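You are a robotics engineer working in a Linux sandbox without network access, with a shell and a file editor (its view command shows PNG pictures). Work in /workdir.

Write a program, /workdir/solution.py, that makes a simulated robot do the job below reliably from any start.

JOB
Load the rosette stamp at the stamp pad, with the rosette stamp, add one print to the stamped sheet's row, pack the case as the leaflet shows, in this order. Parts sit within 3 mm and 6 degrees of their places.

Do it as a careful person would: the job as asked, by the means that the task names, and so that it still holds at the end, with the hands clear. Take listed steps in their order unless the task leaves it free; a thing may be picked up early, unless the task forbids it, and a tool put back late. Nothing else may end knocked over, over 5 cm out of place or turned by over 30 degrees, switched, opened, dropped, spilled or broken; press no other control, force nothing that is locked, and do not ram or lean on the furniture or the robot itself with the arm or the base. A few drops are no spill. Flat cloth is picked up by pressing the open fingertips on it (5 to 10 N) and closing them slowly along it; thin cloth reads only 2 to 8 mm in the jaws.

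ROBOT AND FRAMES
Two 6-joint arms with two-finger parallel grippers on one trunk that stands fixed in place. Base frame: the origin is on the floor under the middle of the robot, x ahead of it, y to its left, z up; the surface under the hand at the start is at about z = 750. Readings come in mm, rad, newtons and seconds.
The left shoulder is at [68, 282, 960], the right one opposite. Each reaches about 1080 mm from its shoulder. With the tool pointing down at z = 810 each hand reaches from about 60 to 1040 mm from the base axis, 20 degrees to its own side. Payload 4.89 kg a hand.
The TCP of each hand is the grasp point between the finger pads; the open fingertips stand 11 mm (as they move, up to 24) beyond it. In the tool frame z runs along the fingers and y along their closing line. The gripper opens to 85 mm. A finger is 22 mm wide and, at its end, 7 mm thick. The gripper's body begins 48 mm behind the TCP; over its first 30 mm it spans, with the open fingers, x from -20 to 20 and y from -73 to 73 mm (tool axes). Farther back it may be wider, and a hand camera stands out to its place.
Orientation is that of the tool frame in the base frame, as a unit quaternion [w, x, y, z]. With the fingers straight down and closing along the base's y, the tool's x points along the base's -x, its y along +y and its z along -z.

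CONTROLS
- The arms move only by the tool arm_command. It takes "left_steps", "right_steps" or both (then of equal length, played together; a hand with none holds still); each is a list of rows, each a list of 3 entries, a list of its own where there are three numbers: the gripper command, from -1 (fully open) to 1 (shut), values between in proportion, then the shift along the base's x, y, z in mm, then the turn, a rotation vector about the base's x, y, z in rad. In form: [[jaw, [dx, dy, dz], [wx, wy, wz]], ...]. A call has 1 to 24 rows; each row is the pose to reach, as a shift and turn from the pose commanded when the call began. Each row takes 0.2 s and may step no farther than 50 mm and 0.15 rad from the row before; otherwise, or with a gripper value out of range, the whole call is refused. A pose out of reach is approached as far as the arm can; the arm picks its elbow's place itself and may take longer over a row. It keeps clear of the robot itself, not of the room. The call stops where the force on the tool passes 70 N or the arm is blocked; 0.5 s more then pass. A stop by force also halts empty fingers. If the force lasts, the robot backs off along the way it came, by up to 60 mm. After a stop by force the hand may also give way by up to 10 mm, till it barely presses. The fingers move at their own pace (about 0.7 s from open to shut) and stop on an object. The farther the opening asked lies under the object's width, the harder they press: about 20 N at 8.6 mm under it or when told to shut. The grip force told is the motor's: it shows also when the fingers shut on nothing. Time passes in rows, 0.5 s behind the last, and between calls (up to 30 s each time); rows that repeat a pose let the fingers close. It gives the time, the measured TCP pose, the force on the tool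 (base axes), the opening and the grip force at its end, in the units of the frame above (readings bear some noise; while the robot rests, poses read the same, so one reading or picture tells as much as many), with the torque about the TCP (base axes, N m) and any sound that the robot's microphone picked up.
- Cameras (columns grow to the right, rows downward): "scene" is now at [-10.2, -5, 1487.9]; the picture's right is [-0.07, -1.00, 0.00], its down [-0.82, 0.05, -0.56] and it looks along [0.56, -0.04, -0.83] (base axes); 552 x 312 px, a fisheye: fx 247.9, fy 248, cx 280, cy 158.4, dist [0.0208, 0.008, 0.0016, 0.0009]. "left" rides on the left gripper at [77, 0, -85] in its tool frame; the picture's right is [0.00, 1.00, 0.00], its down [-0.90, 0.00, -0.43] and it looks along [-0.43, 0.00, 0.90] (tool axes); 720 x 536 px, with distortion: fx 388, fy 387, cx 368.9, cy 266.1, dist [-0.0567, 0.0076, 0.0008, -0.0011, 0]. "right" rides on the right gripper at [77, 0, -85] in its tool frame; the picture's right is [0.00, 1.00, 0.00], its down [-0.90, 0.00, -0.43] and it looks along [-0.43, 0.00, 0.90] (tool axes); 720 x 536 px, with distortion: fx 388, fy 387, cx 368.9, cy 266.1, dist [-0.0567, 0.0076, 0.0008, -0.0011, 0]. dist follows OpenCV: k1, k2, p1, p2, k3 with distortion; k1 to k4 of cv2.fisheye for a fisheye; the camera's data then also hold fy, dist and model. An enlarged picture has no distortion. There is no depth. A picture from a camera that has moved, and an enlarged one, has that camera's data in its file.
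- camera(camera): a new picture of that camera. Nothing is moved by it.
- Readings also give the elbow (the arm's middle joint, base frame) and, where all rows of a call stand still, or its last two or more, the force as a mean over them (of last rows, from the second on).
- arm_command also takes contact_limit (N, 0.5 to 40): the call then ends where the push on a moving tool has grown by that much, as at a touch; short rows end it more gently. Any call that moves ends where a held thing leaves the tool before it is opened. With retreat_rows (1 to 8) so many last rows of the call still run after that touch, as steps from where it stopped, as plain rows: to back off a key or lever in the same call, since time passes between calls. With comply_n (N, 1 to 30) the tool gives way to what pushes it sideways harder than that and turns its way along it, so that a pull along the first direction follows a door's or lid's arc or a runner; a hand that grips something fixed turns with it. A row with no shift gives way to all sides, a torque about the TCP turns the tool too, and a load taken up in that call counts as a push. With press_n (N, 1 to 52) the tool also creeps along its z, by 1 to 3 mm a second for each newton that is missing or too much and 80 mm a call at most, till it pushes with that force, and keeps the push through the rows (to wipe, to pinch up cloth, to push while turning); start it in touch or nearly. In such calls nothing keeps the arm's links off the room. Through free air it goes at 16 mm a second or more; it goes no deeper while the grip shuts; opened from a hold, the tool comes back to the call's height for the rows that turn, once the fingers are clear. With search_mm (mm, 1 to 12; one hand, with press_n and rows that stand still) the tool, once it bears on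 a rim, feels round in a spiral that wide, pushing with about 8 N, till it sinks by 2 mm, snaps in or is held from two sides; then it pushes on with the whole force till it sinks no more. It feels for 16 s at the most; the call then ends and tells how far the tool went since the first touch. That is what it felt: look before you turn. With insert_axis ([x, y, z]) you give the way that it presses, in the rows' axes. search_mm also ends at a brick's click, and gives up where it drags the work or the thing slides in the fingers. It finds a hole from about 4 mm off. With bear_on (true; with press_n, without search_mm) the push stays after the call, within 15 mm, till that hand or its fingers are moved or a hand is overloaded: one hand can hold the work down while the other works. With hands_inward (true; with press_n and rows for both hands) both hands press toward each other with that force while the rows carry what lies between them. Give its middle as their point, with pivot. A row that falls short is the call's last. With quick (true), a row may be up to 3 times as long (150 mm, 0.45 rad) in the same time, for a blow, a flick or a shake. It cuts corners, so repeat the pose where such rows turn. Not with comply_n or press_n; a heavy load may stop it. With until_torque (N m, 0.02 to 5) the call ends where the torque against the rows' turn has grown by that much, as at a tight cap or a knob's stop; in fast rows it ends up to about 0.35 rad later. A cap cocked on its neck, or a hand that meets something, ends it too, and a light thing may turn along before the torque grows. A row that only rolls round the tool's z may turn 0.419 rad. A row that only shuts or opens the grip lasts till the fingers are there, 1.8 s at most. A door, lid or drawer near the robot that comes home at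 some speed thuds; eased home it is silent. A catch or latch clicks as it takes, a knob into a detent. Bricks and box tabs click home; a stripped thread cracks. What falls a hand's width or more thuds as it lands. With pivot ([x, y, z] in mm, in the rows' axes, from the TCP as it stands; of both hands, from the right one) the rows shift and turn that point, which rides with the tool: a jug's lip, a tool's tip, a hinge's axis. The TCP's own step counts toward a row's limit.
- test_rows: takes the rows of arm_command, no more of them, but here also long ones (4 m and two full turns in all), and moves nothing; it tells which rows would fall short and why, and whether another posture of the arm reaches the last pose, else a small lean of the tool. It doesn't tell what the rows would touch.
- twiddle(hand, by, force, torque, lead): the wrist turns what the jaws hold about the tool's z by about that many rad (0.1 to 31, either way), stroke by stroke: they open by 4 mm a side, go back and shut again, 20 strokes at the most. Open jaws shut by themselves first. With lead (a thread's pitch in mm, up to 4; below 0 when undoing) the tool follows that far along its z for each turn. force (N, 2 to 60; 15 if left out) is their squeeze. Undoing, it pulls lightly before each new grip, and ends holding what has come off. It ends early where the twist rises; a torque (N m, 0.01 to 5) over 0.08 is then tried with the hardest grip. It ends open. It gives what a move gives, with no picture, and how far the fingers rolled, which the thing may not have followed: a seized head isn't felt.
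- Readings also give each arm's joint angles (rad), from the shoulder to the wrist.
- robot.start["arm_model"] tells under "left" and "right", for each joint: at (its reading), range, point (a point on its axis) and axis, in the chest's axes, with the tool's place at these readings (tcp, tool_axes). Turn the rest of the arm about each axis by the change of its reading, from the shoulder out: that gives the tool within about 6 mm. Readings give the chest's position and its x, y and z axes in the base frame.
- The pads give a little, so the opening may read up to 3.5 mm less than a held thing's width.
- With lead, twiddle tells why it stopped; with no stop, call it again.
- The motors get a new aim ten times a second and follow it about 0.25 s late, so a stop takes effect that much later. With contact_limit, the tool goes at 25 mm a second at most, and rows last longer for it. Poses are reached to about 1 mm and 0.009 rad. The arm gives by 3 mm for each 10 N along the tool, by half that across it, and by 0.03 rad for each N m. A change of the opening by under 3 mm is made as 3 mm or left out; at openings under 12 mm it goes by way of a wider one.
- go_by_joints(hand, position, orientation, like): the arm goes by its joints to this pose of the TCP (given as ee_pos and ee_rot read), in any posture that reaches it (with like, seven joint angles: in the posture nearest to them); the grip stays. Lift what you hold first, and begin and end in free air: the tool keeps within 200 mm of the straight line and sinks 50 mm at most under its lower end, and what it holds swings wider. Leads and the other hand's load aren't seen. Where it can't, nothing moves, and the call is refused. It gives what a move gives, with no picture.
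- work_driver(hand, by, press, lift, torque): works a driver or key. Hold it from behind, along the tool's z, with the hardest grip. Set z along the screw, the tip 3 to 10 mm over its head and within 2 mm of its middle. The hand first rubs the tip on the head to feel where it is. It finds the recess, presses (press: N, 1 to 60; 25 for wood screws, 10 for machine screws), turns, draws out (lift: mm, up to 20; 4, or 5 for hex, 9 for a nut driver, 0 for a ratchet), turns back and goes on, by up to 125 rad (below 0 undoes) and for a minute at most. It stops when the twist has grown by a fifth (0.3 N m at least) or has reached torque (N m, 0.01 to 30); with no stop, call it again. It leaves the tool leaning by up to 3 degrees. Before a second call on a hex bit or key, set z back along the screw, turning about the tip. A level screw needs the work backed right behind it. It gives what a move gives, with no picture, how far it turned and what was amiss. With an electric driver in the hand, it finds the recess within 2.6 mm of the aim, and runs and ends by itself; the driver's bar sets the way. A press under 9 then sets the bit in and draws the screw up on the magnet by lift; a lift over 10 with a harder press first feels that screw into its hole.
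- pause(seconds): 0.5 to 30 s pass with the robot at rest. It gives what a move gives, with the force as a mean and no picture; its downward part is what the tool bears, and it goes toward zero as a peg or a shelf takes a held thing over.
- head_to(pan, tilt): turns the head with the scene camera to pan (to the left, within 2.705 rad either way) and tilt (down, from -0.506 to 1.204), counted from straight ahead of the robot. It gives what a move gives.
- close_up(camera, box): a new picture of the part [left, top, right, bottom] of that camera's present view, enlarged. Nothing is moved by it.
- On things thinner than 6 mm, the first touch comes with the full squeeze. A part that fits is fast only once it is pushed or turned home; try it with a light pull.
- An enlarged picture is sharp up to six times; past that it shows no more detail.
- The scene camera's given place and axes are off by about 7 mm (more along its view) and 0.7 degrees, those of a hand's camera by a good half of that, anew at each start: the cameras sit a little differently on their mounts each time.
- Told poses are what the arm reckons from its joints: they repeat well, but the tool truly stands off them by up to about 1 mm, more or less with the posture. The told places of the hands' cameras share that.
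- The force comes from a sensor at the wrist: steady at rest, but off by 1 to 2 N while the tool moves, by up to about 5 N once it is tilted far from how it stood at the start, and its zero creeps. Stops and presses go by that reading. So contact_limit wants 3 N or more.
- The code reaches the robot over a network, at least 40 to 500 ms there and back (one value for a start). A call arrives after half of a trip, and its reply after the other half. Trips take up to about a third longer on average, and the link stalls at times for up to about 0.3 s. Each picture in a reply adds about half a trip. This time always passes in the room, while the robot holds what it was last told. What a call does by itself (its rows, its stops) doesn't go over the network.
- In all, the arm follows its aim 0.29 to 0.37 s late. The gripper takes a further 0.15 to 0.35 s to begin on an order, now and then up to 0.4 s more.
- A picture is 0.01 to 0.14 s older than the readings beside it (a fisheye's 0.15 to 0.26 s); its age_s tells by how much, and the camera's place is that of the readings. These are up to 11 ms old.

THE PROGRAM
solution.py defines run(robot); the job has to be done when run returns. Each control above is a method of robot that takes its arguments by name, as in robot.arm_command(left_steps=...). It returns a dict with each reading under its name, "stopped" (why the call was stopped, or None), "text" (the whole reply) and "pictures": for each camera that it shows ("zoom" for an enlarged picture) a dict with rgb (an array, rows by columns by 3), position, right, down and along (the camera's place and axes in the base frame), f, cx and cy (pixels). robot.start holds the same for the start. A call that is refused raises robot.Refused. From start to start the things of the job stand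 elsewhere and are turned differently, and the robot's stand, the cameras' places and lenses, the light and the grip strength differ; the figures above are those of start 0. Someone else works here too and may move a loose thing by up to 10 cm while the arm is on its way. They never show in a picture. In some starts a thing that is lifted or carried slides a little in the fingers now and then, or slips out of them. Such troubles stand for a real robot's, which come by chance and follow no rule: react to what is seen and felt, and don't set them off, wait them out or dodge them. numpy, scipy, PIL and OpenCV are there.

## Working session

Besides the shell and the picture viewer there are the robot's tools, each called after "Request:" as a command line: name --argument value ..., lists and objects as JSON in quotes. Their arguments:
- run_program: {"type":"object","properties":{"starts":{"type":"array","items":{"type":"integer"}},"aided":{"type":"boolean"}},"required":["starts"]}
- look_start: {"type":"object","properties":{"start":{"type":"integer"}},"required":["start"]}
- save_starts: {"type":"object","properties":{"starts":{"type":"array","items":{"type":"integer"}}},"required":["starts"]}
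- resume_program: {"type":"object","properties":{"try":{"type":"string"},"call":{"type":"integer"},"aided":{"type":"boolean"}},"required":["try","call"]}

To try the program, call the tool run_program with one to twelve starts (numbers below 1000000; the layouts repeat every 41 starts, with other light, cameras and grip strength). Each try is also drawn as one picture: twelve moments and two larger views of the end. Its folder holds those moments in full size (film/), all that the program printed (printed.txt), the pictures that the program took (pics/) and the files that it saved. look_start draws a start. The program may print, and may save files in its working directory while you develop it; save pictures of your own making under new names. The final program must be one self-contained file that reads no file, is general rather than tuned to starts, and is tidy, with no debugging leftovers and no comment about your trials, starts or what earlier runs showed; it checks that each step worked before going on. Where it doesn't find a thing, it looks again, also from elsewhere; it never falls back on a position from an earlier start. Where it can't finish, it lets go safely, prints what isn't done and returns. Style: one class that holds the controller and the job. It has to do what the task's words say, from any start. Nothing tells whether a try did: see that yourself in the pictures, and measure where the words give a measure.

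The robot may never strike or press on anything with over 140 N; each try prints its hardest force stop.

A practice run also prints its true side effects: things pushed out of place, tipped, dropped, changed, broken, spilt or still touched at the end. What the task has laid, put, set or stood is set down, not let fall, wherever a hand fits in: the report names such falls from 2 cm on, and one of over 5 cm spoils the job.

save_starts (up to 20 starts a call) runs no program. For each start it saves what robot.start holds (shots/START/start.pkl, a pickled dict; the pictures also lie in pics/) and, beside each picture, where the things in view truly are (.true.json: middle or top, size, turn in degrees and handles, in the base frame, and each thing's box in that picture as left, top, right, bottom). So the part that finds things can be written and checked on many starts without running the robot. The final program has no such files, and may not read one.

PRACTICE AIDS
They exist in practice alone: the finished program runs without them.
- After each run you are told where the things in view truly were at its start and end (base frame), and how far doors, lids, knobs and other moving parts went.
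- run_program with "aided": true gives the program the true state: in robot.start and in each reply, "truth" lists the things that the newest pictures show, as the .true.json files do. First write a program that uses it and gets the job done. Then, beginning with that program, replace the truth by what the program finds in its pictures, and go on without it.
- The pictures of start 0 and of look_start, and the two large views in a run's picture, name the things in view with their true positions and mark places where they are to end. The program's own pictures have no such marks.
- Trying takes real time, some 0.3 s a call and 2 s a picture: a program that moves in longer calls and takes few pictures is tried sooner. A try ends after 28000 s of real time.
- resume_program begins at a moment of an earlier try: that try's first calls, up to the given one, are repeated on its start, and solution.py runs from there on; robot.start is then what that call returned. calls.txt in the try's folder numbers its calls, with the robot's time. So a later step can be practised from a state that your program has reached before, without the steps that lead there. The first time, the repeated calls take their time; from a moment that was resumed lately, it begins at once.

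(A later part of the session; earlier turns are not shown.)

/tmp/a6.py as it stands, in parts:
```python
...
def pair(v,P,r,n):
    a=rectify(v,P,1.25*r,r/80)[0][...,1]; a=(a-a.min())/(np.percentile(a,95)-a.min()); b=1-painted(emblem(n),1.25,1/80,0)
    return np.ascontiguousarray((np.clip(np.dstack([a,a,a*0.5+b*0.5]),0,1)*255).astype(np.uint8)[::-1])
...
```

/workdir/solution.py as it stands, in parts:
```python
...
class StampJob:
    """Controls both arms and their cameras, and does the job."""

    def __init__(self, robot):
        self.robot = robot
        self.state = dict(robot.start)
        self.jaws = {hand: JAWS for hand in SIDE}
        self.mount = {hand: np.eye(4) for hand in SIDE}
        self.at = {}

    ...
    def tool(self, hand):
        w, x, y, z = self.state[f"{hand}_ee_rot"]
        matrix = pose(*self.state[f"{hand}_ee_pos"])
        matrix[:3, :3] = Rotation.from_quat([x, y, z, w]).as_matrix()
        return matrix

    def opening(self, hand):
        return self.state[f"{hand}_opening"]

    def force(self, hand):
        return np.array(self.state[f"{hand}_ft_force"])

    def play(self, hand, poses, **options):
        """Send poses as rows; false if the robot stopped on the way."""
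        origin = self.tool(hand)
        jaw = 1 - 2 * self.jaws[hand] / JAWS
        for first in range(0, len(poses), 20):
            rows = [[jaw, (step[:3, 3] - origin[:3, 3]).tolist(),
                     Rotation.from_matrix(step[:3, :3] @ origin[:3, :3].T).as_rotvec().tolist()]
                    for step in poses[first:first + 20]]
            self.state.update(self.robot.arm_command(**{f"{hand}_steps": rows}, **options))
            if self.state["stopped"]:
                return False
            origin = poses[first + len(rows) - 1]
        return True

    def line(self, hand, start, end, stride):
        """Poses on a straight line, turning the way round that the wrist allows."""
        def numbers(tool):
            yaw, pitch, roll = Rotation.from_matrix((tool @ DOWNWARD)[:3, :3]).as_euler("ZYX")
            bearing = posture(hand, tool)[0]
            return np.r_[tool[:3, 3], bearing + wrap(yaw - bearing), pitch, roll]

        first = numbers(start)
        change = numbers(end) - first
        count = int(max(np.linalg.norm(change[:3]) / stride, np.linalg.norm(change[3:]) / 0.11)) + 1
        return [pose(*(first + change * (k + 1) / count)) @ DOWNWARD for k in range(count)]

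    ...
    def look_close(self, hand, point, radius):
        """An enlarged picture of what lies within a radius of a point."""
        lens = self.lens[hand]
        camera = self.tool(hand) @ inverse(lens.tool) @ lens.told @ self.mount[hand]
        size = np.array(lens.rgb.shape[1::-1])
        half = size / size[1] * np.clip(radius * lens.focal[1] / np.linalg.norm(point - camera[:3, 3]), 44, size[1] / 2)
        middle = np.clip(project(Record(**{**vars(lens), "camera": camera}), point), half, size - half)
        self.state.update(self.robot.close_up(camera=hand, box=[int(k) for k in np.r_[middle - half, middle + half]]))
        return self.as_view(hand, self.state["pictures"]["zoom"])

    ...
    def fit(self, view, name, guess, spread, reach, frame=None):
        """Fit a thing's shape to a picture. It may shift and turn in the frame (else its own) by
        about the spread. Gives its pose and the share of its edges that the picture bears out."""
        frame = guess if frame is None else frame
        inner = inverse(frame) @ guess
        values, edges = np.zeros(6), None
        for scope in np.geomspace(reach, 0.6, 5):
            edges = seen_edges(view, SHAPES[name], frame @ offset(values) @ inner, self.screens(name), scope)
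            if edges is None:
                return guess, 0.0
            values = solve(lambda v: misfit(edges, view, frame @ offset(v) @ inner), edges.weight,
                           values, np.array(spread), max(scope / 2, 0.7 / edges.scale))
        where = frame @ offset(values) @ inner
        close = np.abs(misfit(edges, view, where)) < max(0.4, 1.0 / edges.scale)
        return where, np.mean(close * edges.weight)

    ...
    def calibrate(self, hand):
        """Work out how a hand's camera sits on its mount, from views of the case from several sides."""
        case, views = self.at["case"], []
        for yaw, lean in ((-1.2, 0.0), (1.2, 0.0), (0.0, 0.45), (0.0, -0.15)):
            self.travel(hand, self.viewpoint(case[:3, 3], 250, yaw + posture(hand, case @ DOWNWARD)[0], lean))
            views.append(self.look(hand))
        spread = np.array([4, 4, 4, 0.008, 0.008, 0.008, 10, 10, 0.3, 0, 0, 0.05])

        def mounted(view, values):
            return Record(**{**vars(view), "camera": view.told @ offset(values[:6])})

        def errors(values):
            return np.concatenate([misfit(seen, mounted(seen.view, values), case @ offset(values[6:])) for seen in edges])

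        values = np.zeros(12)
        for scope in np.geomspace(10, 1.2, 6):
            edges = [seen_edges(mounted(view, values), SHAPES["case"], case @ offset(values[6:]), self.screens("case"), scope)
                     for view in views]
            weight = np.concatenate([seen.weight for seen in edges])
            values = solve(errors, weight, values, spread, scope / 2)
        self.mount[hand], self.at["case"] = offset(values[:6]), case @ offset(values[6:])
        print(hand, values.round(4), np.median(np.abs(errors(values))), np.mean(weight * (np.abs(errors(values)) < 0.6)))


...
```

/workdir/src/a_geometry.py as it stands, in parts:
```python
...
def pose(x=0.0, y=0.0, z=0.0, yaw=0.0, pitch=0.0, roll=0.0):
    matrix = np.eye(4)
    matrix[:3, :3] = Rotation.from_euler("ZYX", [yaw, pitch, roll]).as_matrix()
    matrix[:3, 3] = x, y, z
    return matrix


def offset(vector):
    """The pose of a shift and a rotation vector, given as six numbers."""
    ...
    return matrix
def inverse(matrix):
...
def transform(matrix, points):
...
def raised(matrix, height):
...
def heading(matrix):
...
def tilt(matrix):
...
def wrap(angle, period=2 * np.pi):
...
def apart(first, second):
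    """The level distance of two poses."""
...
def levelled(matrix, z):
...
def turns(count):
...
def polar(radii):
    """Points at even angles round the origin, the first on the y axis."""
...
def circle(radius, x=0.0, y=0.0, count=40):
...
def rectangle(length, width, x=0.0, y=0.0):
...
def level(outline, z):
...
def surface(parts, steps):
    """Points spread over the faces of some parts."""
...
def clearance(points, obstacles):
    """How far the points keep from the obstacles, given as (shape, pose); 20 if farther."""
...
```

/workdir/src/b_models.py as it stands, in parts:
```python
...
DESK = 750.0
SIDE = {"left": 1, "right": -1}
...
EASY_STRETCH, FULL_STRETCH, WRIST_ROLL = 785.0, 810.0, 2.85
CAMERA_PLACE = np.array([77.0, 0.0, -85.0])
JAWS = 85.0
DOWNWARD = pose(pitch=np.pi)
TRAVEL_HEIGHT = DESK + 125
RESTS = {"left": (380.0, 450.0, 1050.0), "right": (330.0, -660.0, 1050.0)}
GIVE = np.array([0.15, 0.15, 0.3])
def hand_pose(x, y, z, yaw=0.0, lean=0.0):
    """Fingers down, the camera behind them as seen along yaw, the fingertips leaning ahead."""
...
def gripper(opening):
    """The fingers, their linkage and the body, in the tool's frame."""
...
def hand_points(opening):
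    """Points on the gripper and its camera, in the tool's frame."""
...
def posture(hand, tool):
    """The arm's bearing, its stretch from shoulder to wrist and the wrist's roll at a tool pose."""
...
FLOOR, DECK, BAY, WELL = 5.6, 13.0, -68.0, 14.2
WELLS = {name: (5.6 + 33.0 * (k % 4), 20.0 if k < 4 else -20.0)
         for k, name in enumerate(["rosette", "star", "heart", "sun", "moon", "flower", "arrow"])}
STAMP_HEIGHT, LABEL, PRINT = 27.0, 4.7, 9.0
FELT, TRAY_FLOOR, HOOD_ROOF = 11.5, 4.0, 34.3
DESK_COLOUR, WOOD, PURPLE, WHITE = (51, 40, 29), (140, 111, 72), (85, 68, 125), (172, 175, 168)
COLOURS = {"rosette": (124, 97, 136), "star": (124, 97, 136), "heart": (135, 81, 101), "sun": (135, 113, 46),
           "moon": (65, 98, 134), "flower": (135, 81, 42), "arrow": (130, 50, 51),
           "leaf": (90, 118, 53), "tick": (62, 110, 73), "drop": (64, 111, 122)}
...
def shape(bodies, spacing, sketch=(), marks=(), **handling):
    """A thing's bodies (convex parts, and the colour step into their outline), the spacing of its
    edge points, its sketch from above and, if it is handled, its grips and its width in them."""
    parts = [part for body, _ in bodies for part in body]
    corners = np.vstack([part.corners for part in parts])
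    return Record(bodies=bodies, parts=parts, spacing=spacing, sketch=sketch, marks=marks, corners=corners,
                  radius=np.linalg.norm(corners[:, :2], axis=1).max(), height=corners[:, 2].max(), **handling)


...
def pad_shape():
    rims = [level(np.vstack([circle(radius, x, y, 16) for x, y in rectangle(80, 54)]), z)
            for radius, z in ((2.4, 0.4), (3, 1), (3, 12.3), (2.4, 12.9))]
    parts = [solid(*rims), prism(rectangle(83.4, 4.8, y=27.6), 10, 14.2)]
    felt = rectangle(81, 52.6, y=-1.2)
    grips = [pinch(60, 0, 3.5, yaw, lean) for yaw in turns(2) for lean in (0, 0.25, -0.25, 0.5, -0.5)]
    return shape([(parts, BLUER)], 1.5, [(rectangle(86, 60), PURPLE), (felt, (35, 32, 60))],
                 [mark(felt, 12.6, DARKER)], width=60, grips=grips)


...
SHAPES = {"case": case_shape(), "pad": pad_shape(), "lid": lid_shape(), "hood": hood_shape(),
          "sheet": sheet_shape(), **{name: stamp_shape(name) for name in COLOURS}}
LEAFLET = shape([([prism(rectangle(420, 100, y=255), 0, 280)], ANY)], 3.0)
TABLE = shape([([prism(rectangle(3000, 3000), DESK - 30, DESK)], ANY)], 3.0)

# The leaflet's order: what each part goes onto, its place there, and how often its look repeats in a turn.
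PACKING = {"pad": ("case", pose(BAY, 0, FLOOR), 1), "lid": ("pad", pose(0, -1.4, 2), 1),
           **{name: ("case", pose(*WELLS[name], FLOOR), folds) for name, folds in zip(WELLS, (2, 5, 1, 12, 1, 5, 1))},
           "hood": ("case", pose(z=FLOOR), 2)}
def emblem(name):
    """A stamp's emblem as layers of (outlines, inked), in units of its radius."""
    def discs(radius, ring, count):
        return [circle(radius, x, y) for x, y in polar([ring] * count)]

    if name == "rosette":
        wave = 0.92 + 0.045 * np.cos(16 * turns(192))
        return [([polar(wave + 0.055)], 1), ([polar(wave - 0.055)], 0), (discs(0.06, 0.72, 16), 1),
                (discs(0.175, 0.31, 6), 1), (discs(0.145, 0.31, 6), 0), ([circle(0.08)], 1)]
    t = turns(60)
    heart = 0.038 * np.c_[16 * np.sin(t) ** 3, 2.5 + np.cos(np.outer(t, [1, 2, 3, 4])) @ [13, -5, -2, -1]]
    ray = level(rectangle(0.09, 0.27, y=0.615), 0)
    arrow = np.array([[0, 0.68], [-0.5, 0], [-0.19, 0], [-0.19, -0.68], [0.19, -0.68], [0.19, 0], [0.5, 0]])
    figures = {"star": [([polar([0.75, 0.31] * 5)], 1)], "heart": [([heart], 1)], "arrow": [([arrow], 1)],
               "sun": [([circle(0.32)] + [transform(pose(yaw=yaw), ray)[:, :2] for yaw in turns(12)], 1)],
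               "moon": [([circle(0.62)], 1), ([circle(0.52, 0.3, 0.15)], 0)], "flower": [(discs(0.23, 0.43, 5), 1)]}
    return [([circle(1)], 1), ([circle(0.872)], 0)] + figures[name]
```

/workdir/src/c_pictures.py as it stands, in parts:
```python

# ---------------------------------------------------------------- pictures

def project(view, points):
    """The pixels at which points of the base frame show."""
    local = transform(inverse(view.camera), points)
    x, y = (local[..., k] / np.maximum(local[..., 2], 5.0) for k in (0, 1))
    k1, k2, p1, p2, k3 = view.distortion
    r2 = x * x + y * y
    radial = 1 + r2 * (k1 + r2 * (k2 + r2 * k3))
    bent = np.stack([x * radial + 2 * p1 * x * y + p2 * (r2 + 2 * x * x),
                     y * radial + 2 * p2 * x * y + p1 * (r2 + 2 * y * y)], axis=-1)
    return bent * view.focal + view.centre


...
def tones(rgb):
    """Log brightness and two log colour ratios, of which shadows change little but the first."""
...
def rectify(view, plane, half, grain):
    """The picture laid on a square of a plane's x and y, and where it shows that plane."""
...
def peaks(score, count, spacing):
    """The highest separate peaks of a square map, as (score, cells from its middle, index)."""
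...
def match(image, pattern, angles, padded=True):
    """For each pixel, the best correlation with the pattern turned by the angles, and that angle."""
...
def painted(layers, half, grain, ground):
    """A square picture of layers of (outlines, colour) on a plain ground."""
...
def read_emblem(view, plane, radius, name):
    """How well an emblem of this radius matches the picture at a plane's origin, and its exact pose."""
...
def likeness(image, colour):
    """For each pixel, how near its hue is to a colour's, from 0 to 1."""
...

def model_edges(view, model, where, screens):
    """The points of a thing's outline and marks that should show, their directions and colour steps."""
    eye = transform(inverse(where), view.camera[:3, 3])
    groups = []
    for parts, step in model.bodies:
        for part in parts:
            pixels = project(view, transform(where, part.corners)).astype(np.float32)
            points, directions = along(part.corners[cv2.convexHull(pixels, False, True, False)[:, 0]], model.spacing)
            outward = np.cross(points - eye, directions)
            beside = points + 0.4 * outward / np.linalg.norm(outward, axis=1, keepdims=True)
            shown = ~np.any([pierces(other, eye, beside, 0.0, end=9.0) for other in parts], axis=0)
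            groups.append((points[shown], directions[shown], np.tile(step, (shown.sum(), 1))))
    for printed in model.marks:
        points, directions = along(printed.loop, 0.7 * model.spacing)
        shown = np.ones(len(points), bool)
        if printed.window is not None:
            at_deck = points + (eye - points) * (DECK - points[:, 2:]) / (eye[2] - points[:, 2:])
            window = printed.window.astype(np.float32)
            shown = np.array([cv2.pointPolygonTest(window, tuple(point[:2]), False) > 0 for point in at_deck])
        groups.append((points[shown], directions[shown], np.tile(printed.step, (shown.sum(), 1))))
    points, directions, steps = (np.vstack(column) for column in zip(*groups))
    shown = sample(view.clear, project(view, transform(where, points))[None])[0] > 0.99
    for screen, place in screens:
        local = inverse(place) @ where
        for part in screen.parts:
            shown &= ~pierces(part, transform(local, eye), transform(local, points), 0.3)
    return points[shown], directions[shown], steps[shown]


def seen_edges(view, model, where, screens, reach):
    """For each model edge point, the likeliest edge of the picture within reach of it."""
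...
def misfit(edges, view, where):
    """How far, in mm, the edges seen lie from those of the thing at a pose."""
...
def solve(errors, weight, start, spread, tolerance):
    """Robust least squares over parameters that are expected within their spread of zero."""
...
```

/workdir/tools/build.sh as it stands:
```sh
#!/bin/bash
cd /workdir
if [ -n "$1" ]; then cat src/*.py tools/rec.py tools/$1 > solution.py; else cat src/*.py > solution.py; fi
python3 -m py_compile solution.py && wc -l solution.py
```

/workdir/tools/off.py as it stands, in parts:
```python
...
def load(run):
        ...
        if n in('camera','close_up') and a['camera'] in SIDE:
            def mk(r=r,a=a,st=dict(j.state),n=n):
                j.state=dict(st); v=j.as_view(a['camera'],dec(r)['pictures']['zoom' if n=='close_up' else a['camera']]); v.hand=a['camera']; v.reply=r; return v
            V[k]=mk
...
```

```bash
cd /workdir && python3 - <<'EOF'
s=open('src/b_models.py').read()
s=s.replace('''        wave = 0.92 + 0.045 * np.cos(16 * turns(192))
        return [([polar(wave + 0.055)], 1), ([polar(wave - 0.055)], 0), (discs(0.06, 0.72, 16), 1),
                (discs(0.175, 0.31, 6), 1), (discs(0.145, 0.31, 6), 0), ([circle(0.08)], 1)]''','''        wave = 0.935 + 0.045 * np.cos(14 * turns(168))
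        return [([polar(wave + 0.06)], 1), ([polar(wave - 0.06)], 0), (discs(0.063, 0.72, 16), 1),
                (discs(0.165, 0.325, 6) + [circle(0.08)], 0.6), (discs(0.135, 0.325, 6), 0)]''')
s=s.replace("felt = rectangle(81, 52.6, y=-1.2)","felt = rectangle(81.5, 52.9, y=-1.3)")
open('src/b_models.py','w').write(s)
EOF
cat > src/d_controller.py <<'EOF'


# ---------------------------------------------------------------- the controller and the job

# How far a fit expects a thing to be shifted along and turned about x, y and z.
STANDING = np.array([5, 5, 0.7, 0.002, 0.002, 0.1])
ASKEW = np.array([5, 5, 5, 0.1, 0.1, 0.1])
IN_JAWS = np.array([2, 1, 2, 0.01, 0.05, 0.02])
GOOD_FIT = 0.7
TRIES = 5


class Setback(Exception):
    """A step has not worked, and may be tried again."""


class StampJob:
    """Controls both arms and their cameras, and does the job."""

    def __init__(self, robot):
        self.robot = robot
        self.state = dict(robot.start)
        self.jaws = dict.fromkeys(SIDE, JAWS)
        self.held = dict.fromkeys(SIDE)
        self.optics = {hand: np.zeros(7) for hand in SIDE}
        self.lens = {hand: self.as_view(hand, robot.start["pictures"][hand]) for hand in SIDE}
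        self.resting = dict.fromkeys(SIDE, False)
        self.at = {}
        self.print_place = None
        self.waiting_place = None
        self.inked = False

    # ------------------------------------------------------------ moving

    def tool(self, hand):
        w, x, y, z = self.state[f"{hand}_ee_rot"]
        matrix = pose(*self.state[f"{hand}_ee_pos"])
        matrix[:3, :3] = Rotation.from_quat([x, y, z, w]).as_matrix()
        return matrix

    def opening(self, hand):
        return self.state[f"{hand}_opening"]

    def lift_force(self, hand):
        return self.state[f"{hand}_ft_force"][2]

    def play(self, hand, poses, **options):
        """Send poses as rows; false if the robot stopped on the way."""
        origin = self.tool(hand)
        jaw = 1 - 2 * self.jaws[hand] / JAWS
        for first in range(0, len(poses), 24):
            part = poses[first:first + 24]
            rows = [[jaw, (step[:3, 3] - origin[:3, 3]).tolist(),
                     Rotation.from_matrix(step[:3, :3] @ origin[:3, :3].T).as_rotvec().tolist()] for step in part]
            self.state.update(self.robot.arm_command(**{f"{hand}_steps": rows}, **options))
            self.check_hold(hand)
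            if self.state["stopped"]:
                return False
            origin = part[-1]
        return True

    def check_hold(self, hand):
        """Notice when a held thing has left the fingers."""
        load = self.held[hand]
        if load and (self.opening(hand) < load.model.width - 4 or "left the" in str(self.state["stopped"])):
            self.held[hand] = None
            self.at[load.name] = levelled(self.tool(hand) @ load.pose, DESK)
            self.set_jaws(hand, load.model.width + 9)
            raise Setback(f"the {load.name} slipped out of the fingers")

    def line(self, hand, start, end, stride):
        """Poses on a straight line, turning the way round that the wrist allows."""
        def numbers(tool):
            yaw, pitch, roll = Rotation.from_matrix((tool @ DOWNWARD)[:3, :3]).as_euler("ZYX")
            bearing = posture(hand, tool)[0]
            return np.r_[tool[:3, 3], bearing + wrap(yaw - bearing), pitch, roll]

        first = numbers(start)
        change = numbers(end) - first
        count = int(max(np.linalg.norm(change[:3]) / stride, np.linalg.norm(change[3:]) / 0.11)) + 1
        return [pose(*(first + change * (k + 1) / count)) @ DOWNWARD for k in range(count)]

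    def path(self, hand, waypoints, stride):
        poses = [self.tool(hand)]
        for waypoint in waypoints:
            poses += self.line(hand, poses[-1], waypoint, stride)
        return poses[1:]

    def move(self, hand, *waypoints, stride=40.0):
        """Move through free air."""
        if not self.play(hand, self.path(hand, waypoints, stride)):
            raise Setback(f"the {hand} arm was stopped: {self.state['stopped']}")

    def feel(self, hand, *waypoints, stride, limit):
        """Move until the tool touches something; true if it did."""
        return not self.play(hand, self.path(hand, waypoints, stride), contact_limit=limit)

    def set_jaws(self, hand, opening):
        self.jaws[hand] = opening
        self.play(hand, [self.tool(hand)])

    def travel(self, hand, target, height=TRAVEL_HEIGHT):
        """Go to a pose at no less than a height on the way, with the other hand out of the way."""
        self.rest("left" if hand == "right" else "right")
        self.resting[hand] = False
        self.cross(hand, target, height)

    def cross(self, hand, target, height):
        up, over = (raised(end, max(0.0, height - end[2, 3])) for end in (self.tool(hand), target))
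        self.move(hand, up, up, over, over, target, stride=30.0 if self.held[hand] else 45.0)

    def rest(self, hand):
        if not self.resting[hand]:
            self.jaws[hand] = JAWS
            self.cross(hand, hand_pose(*RESTS[hand]), TRAVEL_HEIGHT)
            self.resting[hand] = True

    # ------------------------------------------------------------ looking

    def as_view(self, hand, picture):
        """A picture with its camera, and a mask of the part that the gripper leaves clear."""
        tool = self.tool(hand)
        told = pose(*transform(tool, CAMERA_PLACE))
        axes = np.array([picture[axis] for axis in ("right", "down", "along")]).T
        told[:3, :3] = Rotation.from_matrix(axes).as_matrix()
        view = corrected(Record(rgb=picture["rgb"].astype(np.float32), tool=tool, told=told,
                                told_focal=np.array([picture["f"], picture.get("fy", picture["f"])]),
                                centre=np.array([picture["cx"], picture["cy"]]),
                                distortion=picture.get("dist", np.zeros(5))), self.optics[hand])
        view.clear = np.zeros(view.rgb.shape[:2], np.float32)
        view.clear[4:-4, 4:-4] = 1
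        for part in gripper(self.opening(hand)):
            hull = cv2.convexHull(np.clip(project(view, transform(tool, part.corners)), -9000, 9000).astype(np.int32))
            cv2.fillConvexPoly(view.clear, hull, 0)
            cv2.polylines(view.clear, [hull], True, 0, int(view.focal[0] / 55))
        return view

    def look(self, hand):
        self.state.update(self.robot.camera(camera=hand))
        return self.as_view(hand, self.state["pictures"][hand])

    def look_close(self, hand, point, radius):
        """An enlarged picture of what lies within a radius of a point."""
        lens = corrected(self.lens[hand], self.optics[hand])
        lens.camera = self.tool(hand) @ inverse(lens.tool) @ lens.camera
        size = np.array(lens.rgb.shape[1::-1])
        reach = radius * lens.focal[1] / np.linalg.norm(point - lens.camera[:3, 3])
        half = size / size[1] * np.clip(reach, 44, size[1] / 2)
        middle = np.clip(project(lens, point), half, size - half)
        self.state.update(self.robot.close_up(camera=hand, box=[int(k) for k in np.r_[middle - half, middle + half]]))
        return self.as_view(hand, self.state["pictures"]["zoom"])

    def face(self, hand, point, distance, turn=0.0, lean=-0.1):
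        """Bring the camera over a point, tipped toward the shoulder as far as the arm's reach demands."""
        bearing = posture(hand, hand_pose(*point))[0]
        tool = hand_pose(0, 0, 0, bearing + turn, lean)
        tool[:3, 3] = -tool[:3, :3] @ (distance * SIGHT + CAMERA_PLACE)
        for tip in np.arange(0, 1.0, 0.05):
            target = pose(*point, bearing, -tip) @ pose(yaw=-bearing) @ tool
            if posture(hand, target)[1] < EASY_STRETCH:
                break
        self.travel(hand, target)

    def others(self, name):
        """All things but one, standing or held, as (shape, pose)."""
        things = [(SHAPES[other], where) for other, where in self.at.items() if other != name]
        return things + [(load.model, self.tool(hand) @ load.pose)
                         for hand, load in self.held.items() if load and load.name != name]

    def fit(self, view, name, guess, spread, reach, frame=None):
        """Fit a thing's shape to a picture. It may shift and turn in the frame (else its own) by
        about the spread. Gives its pose and the share of its edges that the picture bears out."""
        frame = guess if frame is None else frame
        inner, screens = inverse(frame) @ guess, self.others(name)
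        values, edges = np.zeros(6), None
        for scope in np.geomspace(reach, 0.6, 5):
            edges = seen_edges(view, SHAPES[name], frame @ offset(values) @ inner, screens, scope)
            if edges is None:
                return guess, 0.0
            values = solve(lambda v: misfit(edges, view, frame @ offset(v) @ inner), edges.weight,
                           values, spread, max(scope / 2, 0.7 / edges.scale))
        where = frame @ offset(values) @ inner
        close = np.abs(misfit(edges, view, where)) < max(0.4, 1.0 / edges.scale)
        return where, np.mean(close * edges.weight)

    def calibrate(self, hand):
        """Work out how a hand's camera sits on its mount, from views of the case from several sides."""
        self.find(hand, "case", exact=False)
        case, views = levelled(self.at["case"], DESK), []
        for turn, lean in ((-1.1, 0.0), (0.0, 0.45), (1.1, 0.0)):
            self.face(hand, case[:3, 3], 240, turn, lean)
            views.append(self.look(hand))

        def errors(values):
            return np.concatenate([misfit(seen, corrected(seen.view, values[:7]), case @ offset(values[7:]))
                                   for seen in edges])

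        values, spread = np.zeros(13), np.array([4, 4, 4, 0.008, 0.008, 0.008, 0.01, 10, 10, 0.3, 0, 0, 0.05])
        for scope in np.geomspace(10, 1.2, 7):
            edges = [seen_edges(corrected(view, values[:7]), SHAPES["case"], case @ offset(values[7:]),
                                self.others("case"), scope) for view in views]
            if None in edges:
                raise Setback("the case is out of sight")
            weight = np.concatenate([seen.weight for seen in edges])
            values = solve(errors, weight, values, spread, scope / 2)
        if np.mean(weight * (np.abs(errors(values)) < 0.6)) < 0.85:
            raise Setback("the views of the case do not agree")
        self.optics[hand], self.at["case"] = values[:7], case @ offset(values[7:])
EOF
python3 - <<'EOF'
s=open('/workdir/src/b_models.py').read()
s=s.replace("CAMERA_PLACE = np.array([77.0, 0.0, -85.0])","CAMERA_PLACE, SIGHT = np.array([[77.0, 0.0, -85.0], [-0.26, 0.0, 0.966]])")
s=s.replace("# The leaflet's order:",'''# The parts of the desk in which a search for each thing begins.
ZONES = {"case": (550, -240), "hood": (700, -240), "sheet": (750, 10), "lid": (820, 280), "pad": (820, 280),
         **{name: (780, 190) if name in ("rosette", "star") else (830, -240) for name in COLOURS}}

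# The leaflet's order:''')
open('/workdir/src/b_models.py','w').write(s)
s=open('/workdir/src/c_pictures.py').read()
s=s.replace('''def project(view''','''def corrected(view, optics):
    """A view whose camera is shifted, turned and given another focal length by seven numbers."""
    return Record(**{**vars(view), "camera": view.told @ offset(optics[:6]), "focal": view.told_focal * (1 + optics[6])})


def project(view''')
s=s.replace('''def model_edges(''','''def sketch_places(view, model, middle, radius):
    """Poses near the middle at which the picture resembles a thing's sketch, the best first."""
    grain, balance = 2.5, np.float32([1, 2, 2])
    image, shown = rectify(view, pose(*middle[:2], DESK + 0.6 * model.height), radius + model.radius, grain)
    if not shown.any():
        return []
    image = tones(image) * balance
    image[~shown] = np.median(image[shown], axis=0)
    layers = [([outline], colour) for outline, colour in model.sketch]
    pattern = tones(painted(layers, model.radius + 3 * grain, grain, DESK_COLOUR)) * balance
    score, angle = match(image, pattern, turns(60))
    return [pose(*(middle[:2] + cells * grain), DESK, angle[index])
            for value, cells, index in peaks(score, 2, 12) if value > 0.3]


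def colour_places(view, colour, middle, radius):
    """Poses near the middle at which the picture has a stamp-sized patch of a colour, the best first."""
    grain = 1.5
    image, shown = rectify(view, pose(*middle[:2], DESK + 14), radius, grain)
    inner, outer = (painted([([circle(size)], 1)], 30, grain, 0) for size in (12, 28))
    outer -= painted([([circle(20)], 1)], 30, grain, 0)
    score = cv2.filter2D(likeness(image, colour) * shown, -1, inner / inner.sum() - 1.5 * outer / outer.sum())
    return [pose(*(middle[:2] + cells * grain), DESK) for value, cells, _ in peaks(score, 6, 14) if value > 0.15]


def silhouette_pose(view, model, colour, poses):
    """Of the poses, each shifted level as suits it, the one whose silhouette best covers a colour."""
    shrink = 1.5 * np.linalg.norm(view.camera[:3, 3] - poses[0][:3, 3]) / view.focal[0]
    image = cv2.resize(likeness(view.rgb, colour), None, fx=shrink, fy=shrink, interpolation=cv2.INTER_AREA)
    best, best_pose = 0.0, None
    for where in poses:
        middle = transform(where, [0, 0, model.height / 2])
        centre, template = project(view, middle), np.zeros((81, 81), np.float32)
        for part in model.parts:
            pixels = (project(view, transform(where, part.corners)) - centre) * shrink + 40
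            cv2.fillConvexPoly(template, cv2.convexHull(np.round(pixels).astype(np.int32)), 1.0)
        cover = cv2.filter2D(image, -1, template, borderType=cv2.BORDER_CONSTANT)
        score = (2 * cover - 0.6 * np.percentile(image, 99) * template.sum()) / 1000
        row, column = np.unravel_index(np.argmax(score), score.shape)
        if score[row, column] > best:
            ray = view.camera[:3, :3] @ np.r_[(np.array([column, row]) / shrink - view.centre) / view.focal, 1]
            seen = view.camera[:3, 3] + ray * (middle[2] - view.camera[2, 3]) / ray[2]
            best, best_pose = score[row, column], pose(*(seen - middle)) @ where
    return best_pose


def model_edges(''')
open('/workdir/src/c_pictures.py','w').write(s)
EOF
cat > src/e_finding.py <<'EOF'

    # ------------------------------------------------------------ finding things

    def footings(self, name, where):
        """The heights at which a thing may stand at a place."""
        def over(other, length, width):
            return other != name and other in self.at and np.all(
                np.abs(transform(inverse(self.at[other]), where[:3, 3])[:2]) < [length / 2, width / 2])

        if name in ("case", "sheet"):
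            return [DESK]
        if over("case", 246, 82):
            return [DESK + FLOOR + 2 * (name == "lid"), DESK + DECK]
        if name in COLOURS:
            return [DESK + HOOD_ROOF] if over("hood", 254, 90) else [DESK, DESK + TRAY_FLOOR]
        return [DESK + 2 * (name == "lid" and ("pad" not in self.at or over("pad", 20, 20)))]

    def measure(self, view, name, guess, reach):
        """A thing's pose near a guess, level on its footing unless the picture says otherwise, and its fit."""
        footings = np.array(self.footings(name, guess))
        if len(footings) > 1:
            guess = self.fit(view, name, levelled(guess, footings[0]), STANDING * [1, 1, 8, 1, 1, 1], reach)[0]
        footing = footings[np.argmin(np.abs(footings - guess[2, 3]))]
        where, quality = self.fit(view, name, levelled(guess, footing), STANDING, reach)
        if quality < 0.85 and name not in ("case", "sheet"):
            askew, gain = self.fit(view, name, where, ASKEW, reach)
            if gain > quality + 0.1:
                return askew, gain
        return where, quality

    def still_there(self, view, name):
        """Measure a thing anew near its known pose; false if it is no longer there."""
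        known = self.at[name]
        if tilt(known) < 0.03:
            known = levelled(known, min(self.footings(name, known), key=lambda z: abs(z - known[2, 3])))
        where, quality = self.fit(view, name, known, STANDING * [1, 1, 1, 1, 1, name not in COLOURS], 2.5)
        if quality > GOOD_FIT and apart(where, known) < 4:
            self.at[name] = where
            return True
        return False

    def search_points(self, name):
        """Where to look for a thing: where it was last seen or belongs, then all round that."""
        home = np.array(self.at[name][:2, 3] if name in self.at else ZONES[name])
        for shift in ((0, 0), (0, 0), (0, 130), (0, -130), (-150, 0), (100, 0), (-150, 260), (-150, -260)):
            yield np.r_[home + shift, DESK]

    def find(self, hand, name, exact=True):
        """Look for a thing, from elsewhere too, until its pose is known."""
        examine = self.examine_stamp if name in COLOURS else self.examine
        if exact and name in self.at and examine(hand, name, self.at[name]):
            return
        for number, point in enumerate(self.search_points(name)):
            self.face(hand, point, 340, 0.7 * (number % 2))
            view = self.look(hand)
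            if name in COLOURS:
                guesses = self.stamp_places(view, name, point)
            else:
                guesses = sketch_places(view, SHAPES[name], point, 200)
            for guess in guesses:
                where, quality = (guess, 1.0) if exact else self.fit(view, name, guess, 3 * STANDING, 8)
                if not exact and quality > 0.5:
                    self.at[name] = where
                    return
                if exact and examine(hand, name, guess):
                    return
        raise Setback(f"the {name} is nowhere to be seen")

    def examine(self, hand, name, guess):
        """Measure a box-like thing from close by; false if it is not near the guess."""
        radius = SHAPES[name].radius
        middle = np.r_[guess[:2, 3], DESK + 10]
        across = wrap(heading(guess) + np.pi / 2 - posture(hand, hand_pose(*middle))[0], np.pi)
        self.face(hand, middle, 150 + 0.8 * radius + 60 * bool(self.held[hand]), np.clip(across, -0.8, 0.8))
        view = self.look(hand) if radius > 100 else self.look_close(hand, middle, radius + 5)
        starts = [guess] if name in ("case", "hood", "sheet") else [guess, guess @ pose(yaw=np.pi)]
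        where, quality = max((self.measure(view, name, start, 7) for start in starts), key=lambda found: found[1])
        if quality > GOOD_FIT:
            self.at[name] = where
        return quality > GOOD_FIT

    def stamp_places(self, view, name, point):
        """Where a stamp's colour shows, other than on the case's labels and the pad unless nowhere else."""
        def taken(where):
            spot = where[:3, 3] + [0, 0, 6]
            return clearance(spot[None], self.others(name)) < 6

        places = [where for where in colour_places(view, COLOURS[name], point, 260)
                  if "sheet" not in self.at or transform(inverse(self.at["sheet"]), where[:3, 3])[1] < 200]
        return sorted(places, key=taken)[:3]

    def examine_stamp(self, hand, name, guess):
        """Measure and read the stamp near a guess from close by; false if it is not the one asked for."""
        footing = self.footings(name, guess)[0]
        middle = np.r_[guess[:2, 3], footing + 14]
        self.face(hand, middle, 175)
        view = self.look_close(hand, middle, 30)
        twins = [other for other in WELLS if COLOURS[other] == COLOURS[name]]
        start = silhouette_pose(view, SHAPES[name], COLOURS[name], [levelled(guess, footing)])
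        for twin in sorted(twins, key=lambda other: other != name) if start is not None else ():
            known = self.at.pop(name, None)
            where, quality = self.measure(view, twin, start, 2.5)
            score, label = read_emblem(view, where @ pose(z=STAMP_HEIGHT), LABEL, twin)
            if known is not None:
                self.at[name] = known
            if quality > GOOD_FIT and score > 0.8:
                if twin != name:
                    self.at.pop(name, None)
                self.at[twin] = where @ pose(yaw=heading(inverse(where) @ label))
                return twin == name
        return False

    def note_stamps(self, hand, names):
        """Note roughly where some stamps stand, so that the fingers keep clear of them."""
        point = np.r_[ZONES[names[0]], DESK]
        self.face(hand, point, 340)
        view = self.look(hand)
        for name in names:
            for where in self.stamp_places(view, name, point)[:1]:
                self.at[name] = where

    def free_spot(self, hand, radius):
        """The middle of a bare patch of desk in front of the sheet, where both hands reach."""
        wanted = transform(self.at["sheet"], [-30, -235, 0])
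        self.face(hand, wanted, 340)
        grain = 4.0
        image, shown = rectify(self.look(hand), pose(*wanted), 240, grain)
        contrast = tones(image) - np.median(tones(image)[shown], axis=0)
        bare = shown & (contrast[..., 0] < 0.55) & (np.linalg.norm(contrast[..., 1:], axis=-1) < 0.3)
        bare = cv2.copyMakeBorder(cv2.medianBlur(bare.astype(np.uint8), 3)[1:-1, 1:-1], *[1] * 4, cv2.BORDER_CONSTANT)
        room = cv2.distanceTransform(bare, cv2.DIST_L2, 5) * grain
        spots = np.argwhere(room > radius)[:, ::-1] * grain - 240 + wanted[:2]
        for x, y in sorted(spots, key=lambda spot: np.linalg.norm(spot - wanted[:2])):
            if clearance(level(circle(radius - 20, x, y), DESK + 5), self.others(None)) >= 20:
                return pose(x, y, DESK)
        raise Setback("there is no free spot on the desk")

    def prints(self, hand, place):
        """The rosette prints near a place on the sheet, as poses in the sheet's frame."""
        point = (self.at["sheet"] @ place)[:3, 3]
        self.face(hand, point, 220)
        if not self.still_there(self.look(hand), "sheet"):
            raise Setback("the sheet has been moved")
        view, sheet = self.look_close(hand, point, 58), self.at["sheet"]
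        image, _ = rectify(view, sheet @ place, 75, 0.5)
        paper = painted([([rectangle(208, 295) - place[:2, 3]], 1)], 75, 0.5, 0) > 0.99
        ink = tones(image)[..., 2]
        ink = np.where(paper, ink - np.median(ink[paper]), 0)
        pattern = painted([([circle(PRINT)], 1), ([circle(0.65 * PRINT)], 0.3)], PRINT + 3, 0.5, 0)
        found = []
        for value, cells, _ in peaks(match(ink, pattern, [0.0])[0], 8, 30):
            if value > 0.5:
                score, where = read_emblem(view, sheet @ place @ pose(*(cells * 0.5)), PRINT, "rosette")
                found += [inverse(sheet) @ where] if score > 0.3 else []
        return found
EOF
cat > src/f_handling.py <<'EOF'

    # ------------------------------------------------------------ handling things

    def obstacles(self, name, later=False):
        """What the hand and a thing have to keep clear of, now or once the earlier parts are packed."""
        things = [(SHAPES[other], where) for other, where in self.at.items() if other not in (name, "sheet")]
        if later and name in WELLS:
            things += [(SHAPES["lid"], self.at["case"] @ PACKING["pad"][1] @ PACKING["lid"][1])]
        return things + [(TABLE, np.eye(4)), (LEAFLET, self.at["sheet"])]

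    def strain(self, hand, tool, opening, obstacles):
        """How awkward a tool pose is; infinite if the arm cannot take it or the hand hits something."""
        _, stretch, roll = posture(hand, tool)
        stretch = max(stretch, posture(hand, raised(tool, 50))[1])
        if stretch > FULL_STRETCH or abs(roll) > WRIST_ROLL:
            return np.inf
        room = clearance(transform(tool, hand_points(opening)), obstacles)
        if room < 0.5:
            return np.inf
        return max(0.0, stretch - EASY_STRETCH) / 12 + max(0.0, 5 - room) / 3 + 0.15 * roll ** 2

    def best_place(self, hand, name, grip, base, places, later=False):
        """Of the places on a base, the least awkward one for a grip, with its strain."""
        opening, obstacles = SHAPES[name].width + 9, self.obstacles(name, later)
        frame = self.at[base] if base else np.eye(4)
        return min(((self.strain(hand, frame @ place @ grip, opening, obstacles), place) for place in places),
                   key=lambda option: option[0])

    def choose_grip(self, hand, name, stations):
        """The least awkward grip for taking a thing and bringing it to each station, a (base, places) pair."""
        best, best_grip = np.inf, None
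        for grip in sorted(SHAPES[name].grips, key=lambda grip: grip[2, 2]):
            cost = 4 * (np.pi - tilt(grip))
            for base, places in [(name, [np.eye(4)])] + stations:
                if cost < best:
                    cost += self.best_place(hand, name, grip, base, places, later=base == "case")[0]
            if cost < best:
                best, best_grip = cost, grip
        return best_grip

    def pick(self, hand, name, grip):
        model = SHAPES[name]
        self.jaws[hand] = model.width + 9
        self.travel(hand, raised(self.at[name] @ grip, 50))
        if not self.still_there(self.look(hand), name):
            raise Setback(f"the {name} has been moved")
        target = self.at[name] @ grip
        if self.feel(hand, raised(target, 25), target, stride=5, limit=7):
            self.move(hand, raised(self.tool(hand), 50))
            raise Setback(f"the fingers met something on their way to the {name}")
        self.set_jaws(hand, 0.0)
        if abs(self.opening(hand) - model.width) > 3.5:
            self.set_jaws(hand, model.width + 9)
            self.move(hand, raised(self.tool(hand), 50))
            raise Setback(f"the fingers did not close on the {name}")
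        self.held[hand] = Record(name=name, model=model, pose=inverse(self.tool(hand)) @ self.at.pop(name))
        lifted = self.tool(hand)
        self.move(hand, raised(lifted, 8), raised(lifted, 16), raised(lifted, 34), stride=6)

    def carry(self, hand, where):
        """Bring the held thing over a pose, as low as is safe on the way."""
        load = self.held[hand]
        target = where @ inverse(load.pose)
        points = np.vstack([hand_points(round(load.model.width)), transform(load.pose, load.model.skin)])
        obstacles = self.obstacles(load.name)
        for height in (42, 52, 68, 90):
            ends = [raised(end, DESK + height - (end @ load.pose)[2, 3]) for end in (self.tool(hand), target)]
            if all(clearance(transform(step, points), obstacles) > 7 for step in self.line(hand, *ends, 12.0)):
                break
        self.travel(hand, raised(target, DESK + 42 - where[2, 3]), ends[1][2, 3])

    def inspect_hold(self, hand):
        """Measure how the held thing sits in the fingers."""
        load, tool = self.held[hand], self.tool(hand)
        middle = transform(tool @ load.pose, [0, 0, load.model.height / 2])
        view = self.look_close(hand, middle, load.model.radius + 8)
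        frame = tool @ pose(z=15)
        where, quality = max((self.fit(view, load.name, tool @ load.pose, IN_JAWS, reach, frame) for reach in (1.5, 6)),
                             key=lambda found: found[1])
        if quality < 0.55:
            raise Setback(f"the {load.name} cannot be made out in the fingers")
        if load.name in WELLS:
            score, label = read_emblem(view, where @ pose(z=STAMP_HEIGHT), LABEL, load.name)
            turn = wrap(heading(inverse(where) @ label), 2 * np.pi / PACKING[load.name][2])
            where = where @ pose(yaw=turn * (score > 0.75))
        load.pose = inverse(tool) @ where

    def hover(self, hand, base, places):
        """Hold the thing over a place on a base; gives the tool pose at which it would stand there."""
        load = self.held[hand]
        for _ in range(TRIES):
            strain, place = self.best_place(hand, load.name, inverse(load.pose), base, places)
            if strain == np.inf:
                raise Setback(f"the {load.name} cannot be brought to its place in this grip")
            self.carry(hand, self.at[base] @ place if base else place)
            if base is None or self.still_there(self.look(hand), base):
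                self.inspect_hold(hand)
                return (self.at[base] @ place if base else place) @ inverse(load.pose)
            self.find(hand, base)
        raise Setback(f"the {base} does not stay where it was seen")

    def put(self, hand, base, places):
        """Set the held thing down at one of the places on a base, and let go once it is felt to stand there."""
        load = self.held[hand]
        entry = 7 if load.name in WELLS else 13
        for _ in range(3):
            seat = self.hover(hand, base, places)
            self.move(hand, raised(seat, entry + 12), raised(seat, entry + 1), stride=6)
            self.feel(hand, raised(seat, entry), raised(seat, -2.5), stride=1.05, limit=4)
            if self.tool(hand)[2, 3] - seat[2, 3] < 2:
                return self.let_go(hand)
            self.move(hand, raised(self.tool(hand), 15), stride=5)
        raise Setback(f"the {load.name} does not go into its place")

    def let_go(self, hand):
        load, self.held[hand] = self.held[hand], None
        self.at[load.name] = self.tool(hand) @ load.pose
        self.set_jaws(hand, load.model.width + 9)
        tool = self.tool(hand)
        self.move(hand, raised(tool, 10), raised(tool, 25), raised(tool, 60), stride=12)

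    def press(self, hand, base, places, force):
        """Press the held stamp straight down at one of the places on a base, for a moment."""
        seat = self.hover(hand, base, places)
        self.move(hand, raised(seat, 14), raised(seat, 3), stride=6)
        unloaded = self.lift_force(hand)
        give = seat[:3, :3] @ (GIVE * -seat[2, :3])
        self.play(hand, self.path(hand, [seat, pose(*(0.6 * force * give)) @ seat], 1.0), contact_limit=2 * force)
        for _ in range(4):
            missing = force - (self.lift_force(hand) - unloaded)
            if missing < 1:
                break
            self.move(hand, pose(*(missing * give)) @ self.tool(hand), stride=1.0)
        self.play(hand, [self.tool(hand)] * 3)
        reached = self.lift_force(hand) - unloaded
        eased = pose(*(-(reached + 3) * give)) @ self.tool(hand)
        self.move(hand, eased, raised(eased, 4), raised(eased, 30), stride=4)
        if reached < 0.7 * force:
            raise Setback("the stamp could not be pressed down")
EOF
cat > src/g_job.py <<'EOF'

    # ------------------------------------------------------------ the job

    def persist(self, step, *arguments):
        """Try a step again after a setback; each step carries on from how things then are."""
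        for tries_left in reversed(range(TRIES)):
            try:
                return step(*arguments)
            except Setback as setback:
                print(f"{setback}{'; trying again' if tries_left else ''}")
                if not tries_left:
                    raise

    def take(self, hand, name, stations):
        if not self.held[hand]:
            self.find(hand, name)
            grip = self.choose_grip(hand, name, stations)
            if grip is None:
                raise Setback(f"there is no way to take the {name}")
            self.pick(hand, name, grip)

    def plan_print(self):
        """Find the sheet and its row of prints, and work out where the next one belongs."""
        self.find("left", "sheet")
        if abs(wrap(heading(self.at["sheet"]) + np.pi / 2)) > np.pi / 2:
            self.at["sheet"] = self.at["sheet"] @ pose(yaw=np.pi)
        for x, y in product((-50, 50), (120, -120, 0)):
            row = self.prints("left", pose(x, y))
            if len(row) > 1:
                break
        else:
            raise Setback("the sheet shows no row of prints")
        points = np.array([where[:2, 3] for where in row])
        axis = np.argmax(np.ptp(points, axis=0))
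        middle = points.mean(axis=0)
        pitch = np.ptp(points[:, axis]) / (len(row) - 1)
        middle[axis] -= np.sign(middle[axis]) * pitch * (len(row) + 1) / 2
        self.print_place = pose(*middle)

    def set_aside(self, hand, name):
        """Move a thing to a free spot of the desk, turned about as it will lie in the case."""
        spot = self.free_spot(hand, SHAPES[name].radius + 25)
        places = [spot @ pose(yaw=heading(self.at["case"]) + turn) for turn in (0, -0.6, 0.6, -1.2, 1.2)]
        self.take(hand, name, [(None, places)])
        self.put(hand, None, places)

    def stations(self, name):
        base, place, folds = PACKING[name]
        return [(base, [place @ pose(yaw=turn) for turn in turns(folds)])]

    def take_rosette(self):
        felt = ("pad", [pose(0, -1, FELT, turn) for turn in turns(12)])
        paper = ("sheet", [self.print_place @ pose(yaw=turn) for turn in turns(2)])
        self.take("left", "rosette", [paper] + self.stations("rosette"))
        return felt, paper

    def make_print(self):
        felt, paper = self.take_rosette()
        if not self.inked:
            self.press("left", *felt, 10)
            self.inked = True
        self.press("left", *paper, 10)
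        self.inked = False

    def wait_with_rosette(self):
        places = [self.waiting_place @ pose(yaw=turn) for turn in turns(12)]
        self.carry("left", self.best_place("left", "rosette", inverse(self.held["left"].pose), None, places)[1])
        self.resting["left"] = True

    def in_place(self, name):
        base, place, folds = PACKING[name]
        error = inverse(self.at[base] @ place) @ self.at[name]
        return (np.linalg.norm(error[:2, 3]) < 1.6 and abs(error[2, 3]) < 2 and tilt(error) < 0.05
                and abs(wrap(heading(error), 2 * np.pi / folds)) < 0.06)

    def pack(self, hand, name):
        self.take(hand, name, self.stations(name))
        self.put(hand, *self.stations(name)[0])
        self.find(hand, name)
        if not self.in_place(name):
            raise Setback(f"the {name} does not sit right")

    def survey(self):
        self.persist(self.calibrate, "right")
        self.persist(self.find, "right", "hood")
        self.persist(self.calibrate, "left")
        self.persist(self.plan_print)
        self.note_stamps("left", ["rosette", "star"])
        self.persist(self.find, "left", "lid")
        self.at["pad"] = self.at["lid"] @ inverse(PACKING["lid"][1])
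        self.waiting_place = levelled(self.at["pad"], DESK)

    def work(self):
        self.survey()
        self.persist(self.set_aside, "left", "lid")
        self.persist(self.set_aside, "left", "pad")
        self.persist(self.make_print)
        self.wait_with_rosette()
        for name in PACKING:
            if name == "heart":
                self.note_stamps("right", [other for other in COLOURS if other not in ("rosette", "star")])
            self.persist(self.pack, "left" if name in ("rosette", "star") else "right", name)
        for hand in SIDE:
            self.rest(hand)
EOF
python3 - <<'EOF'
s=open('/workdir/src/b_models.py').read()
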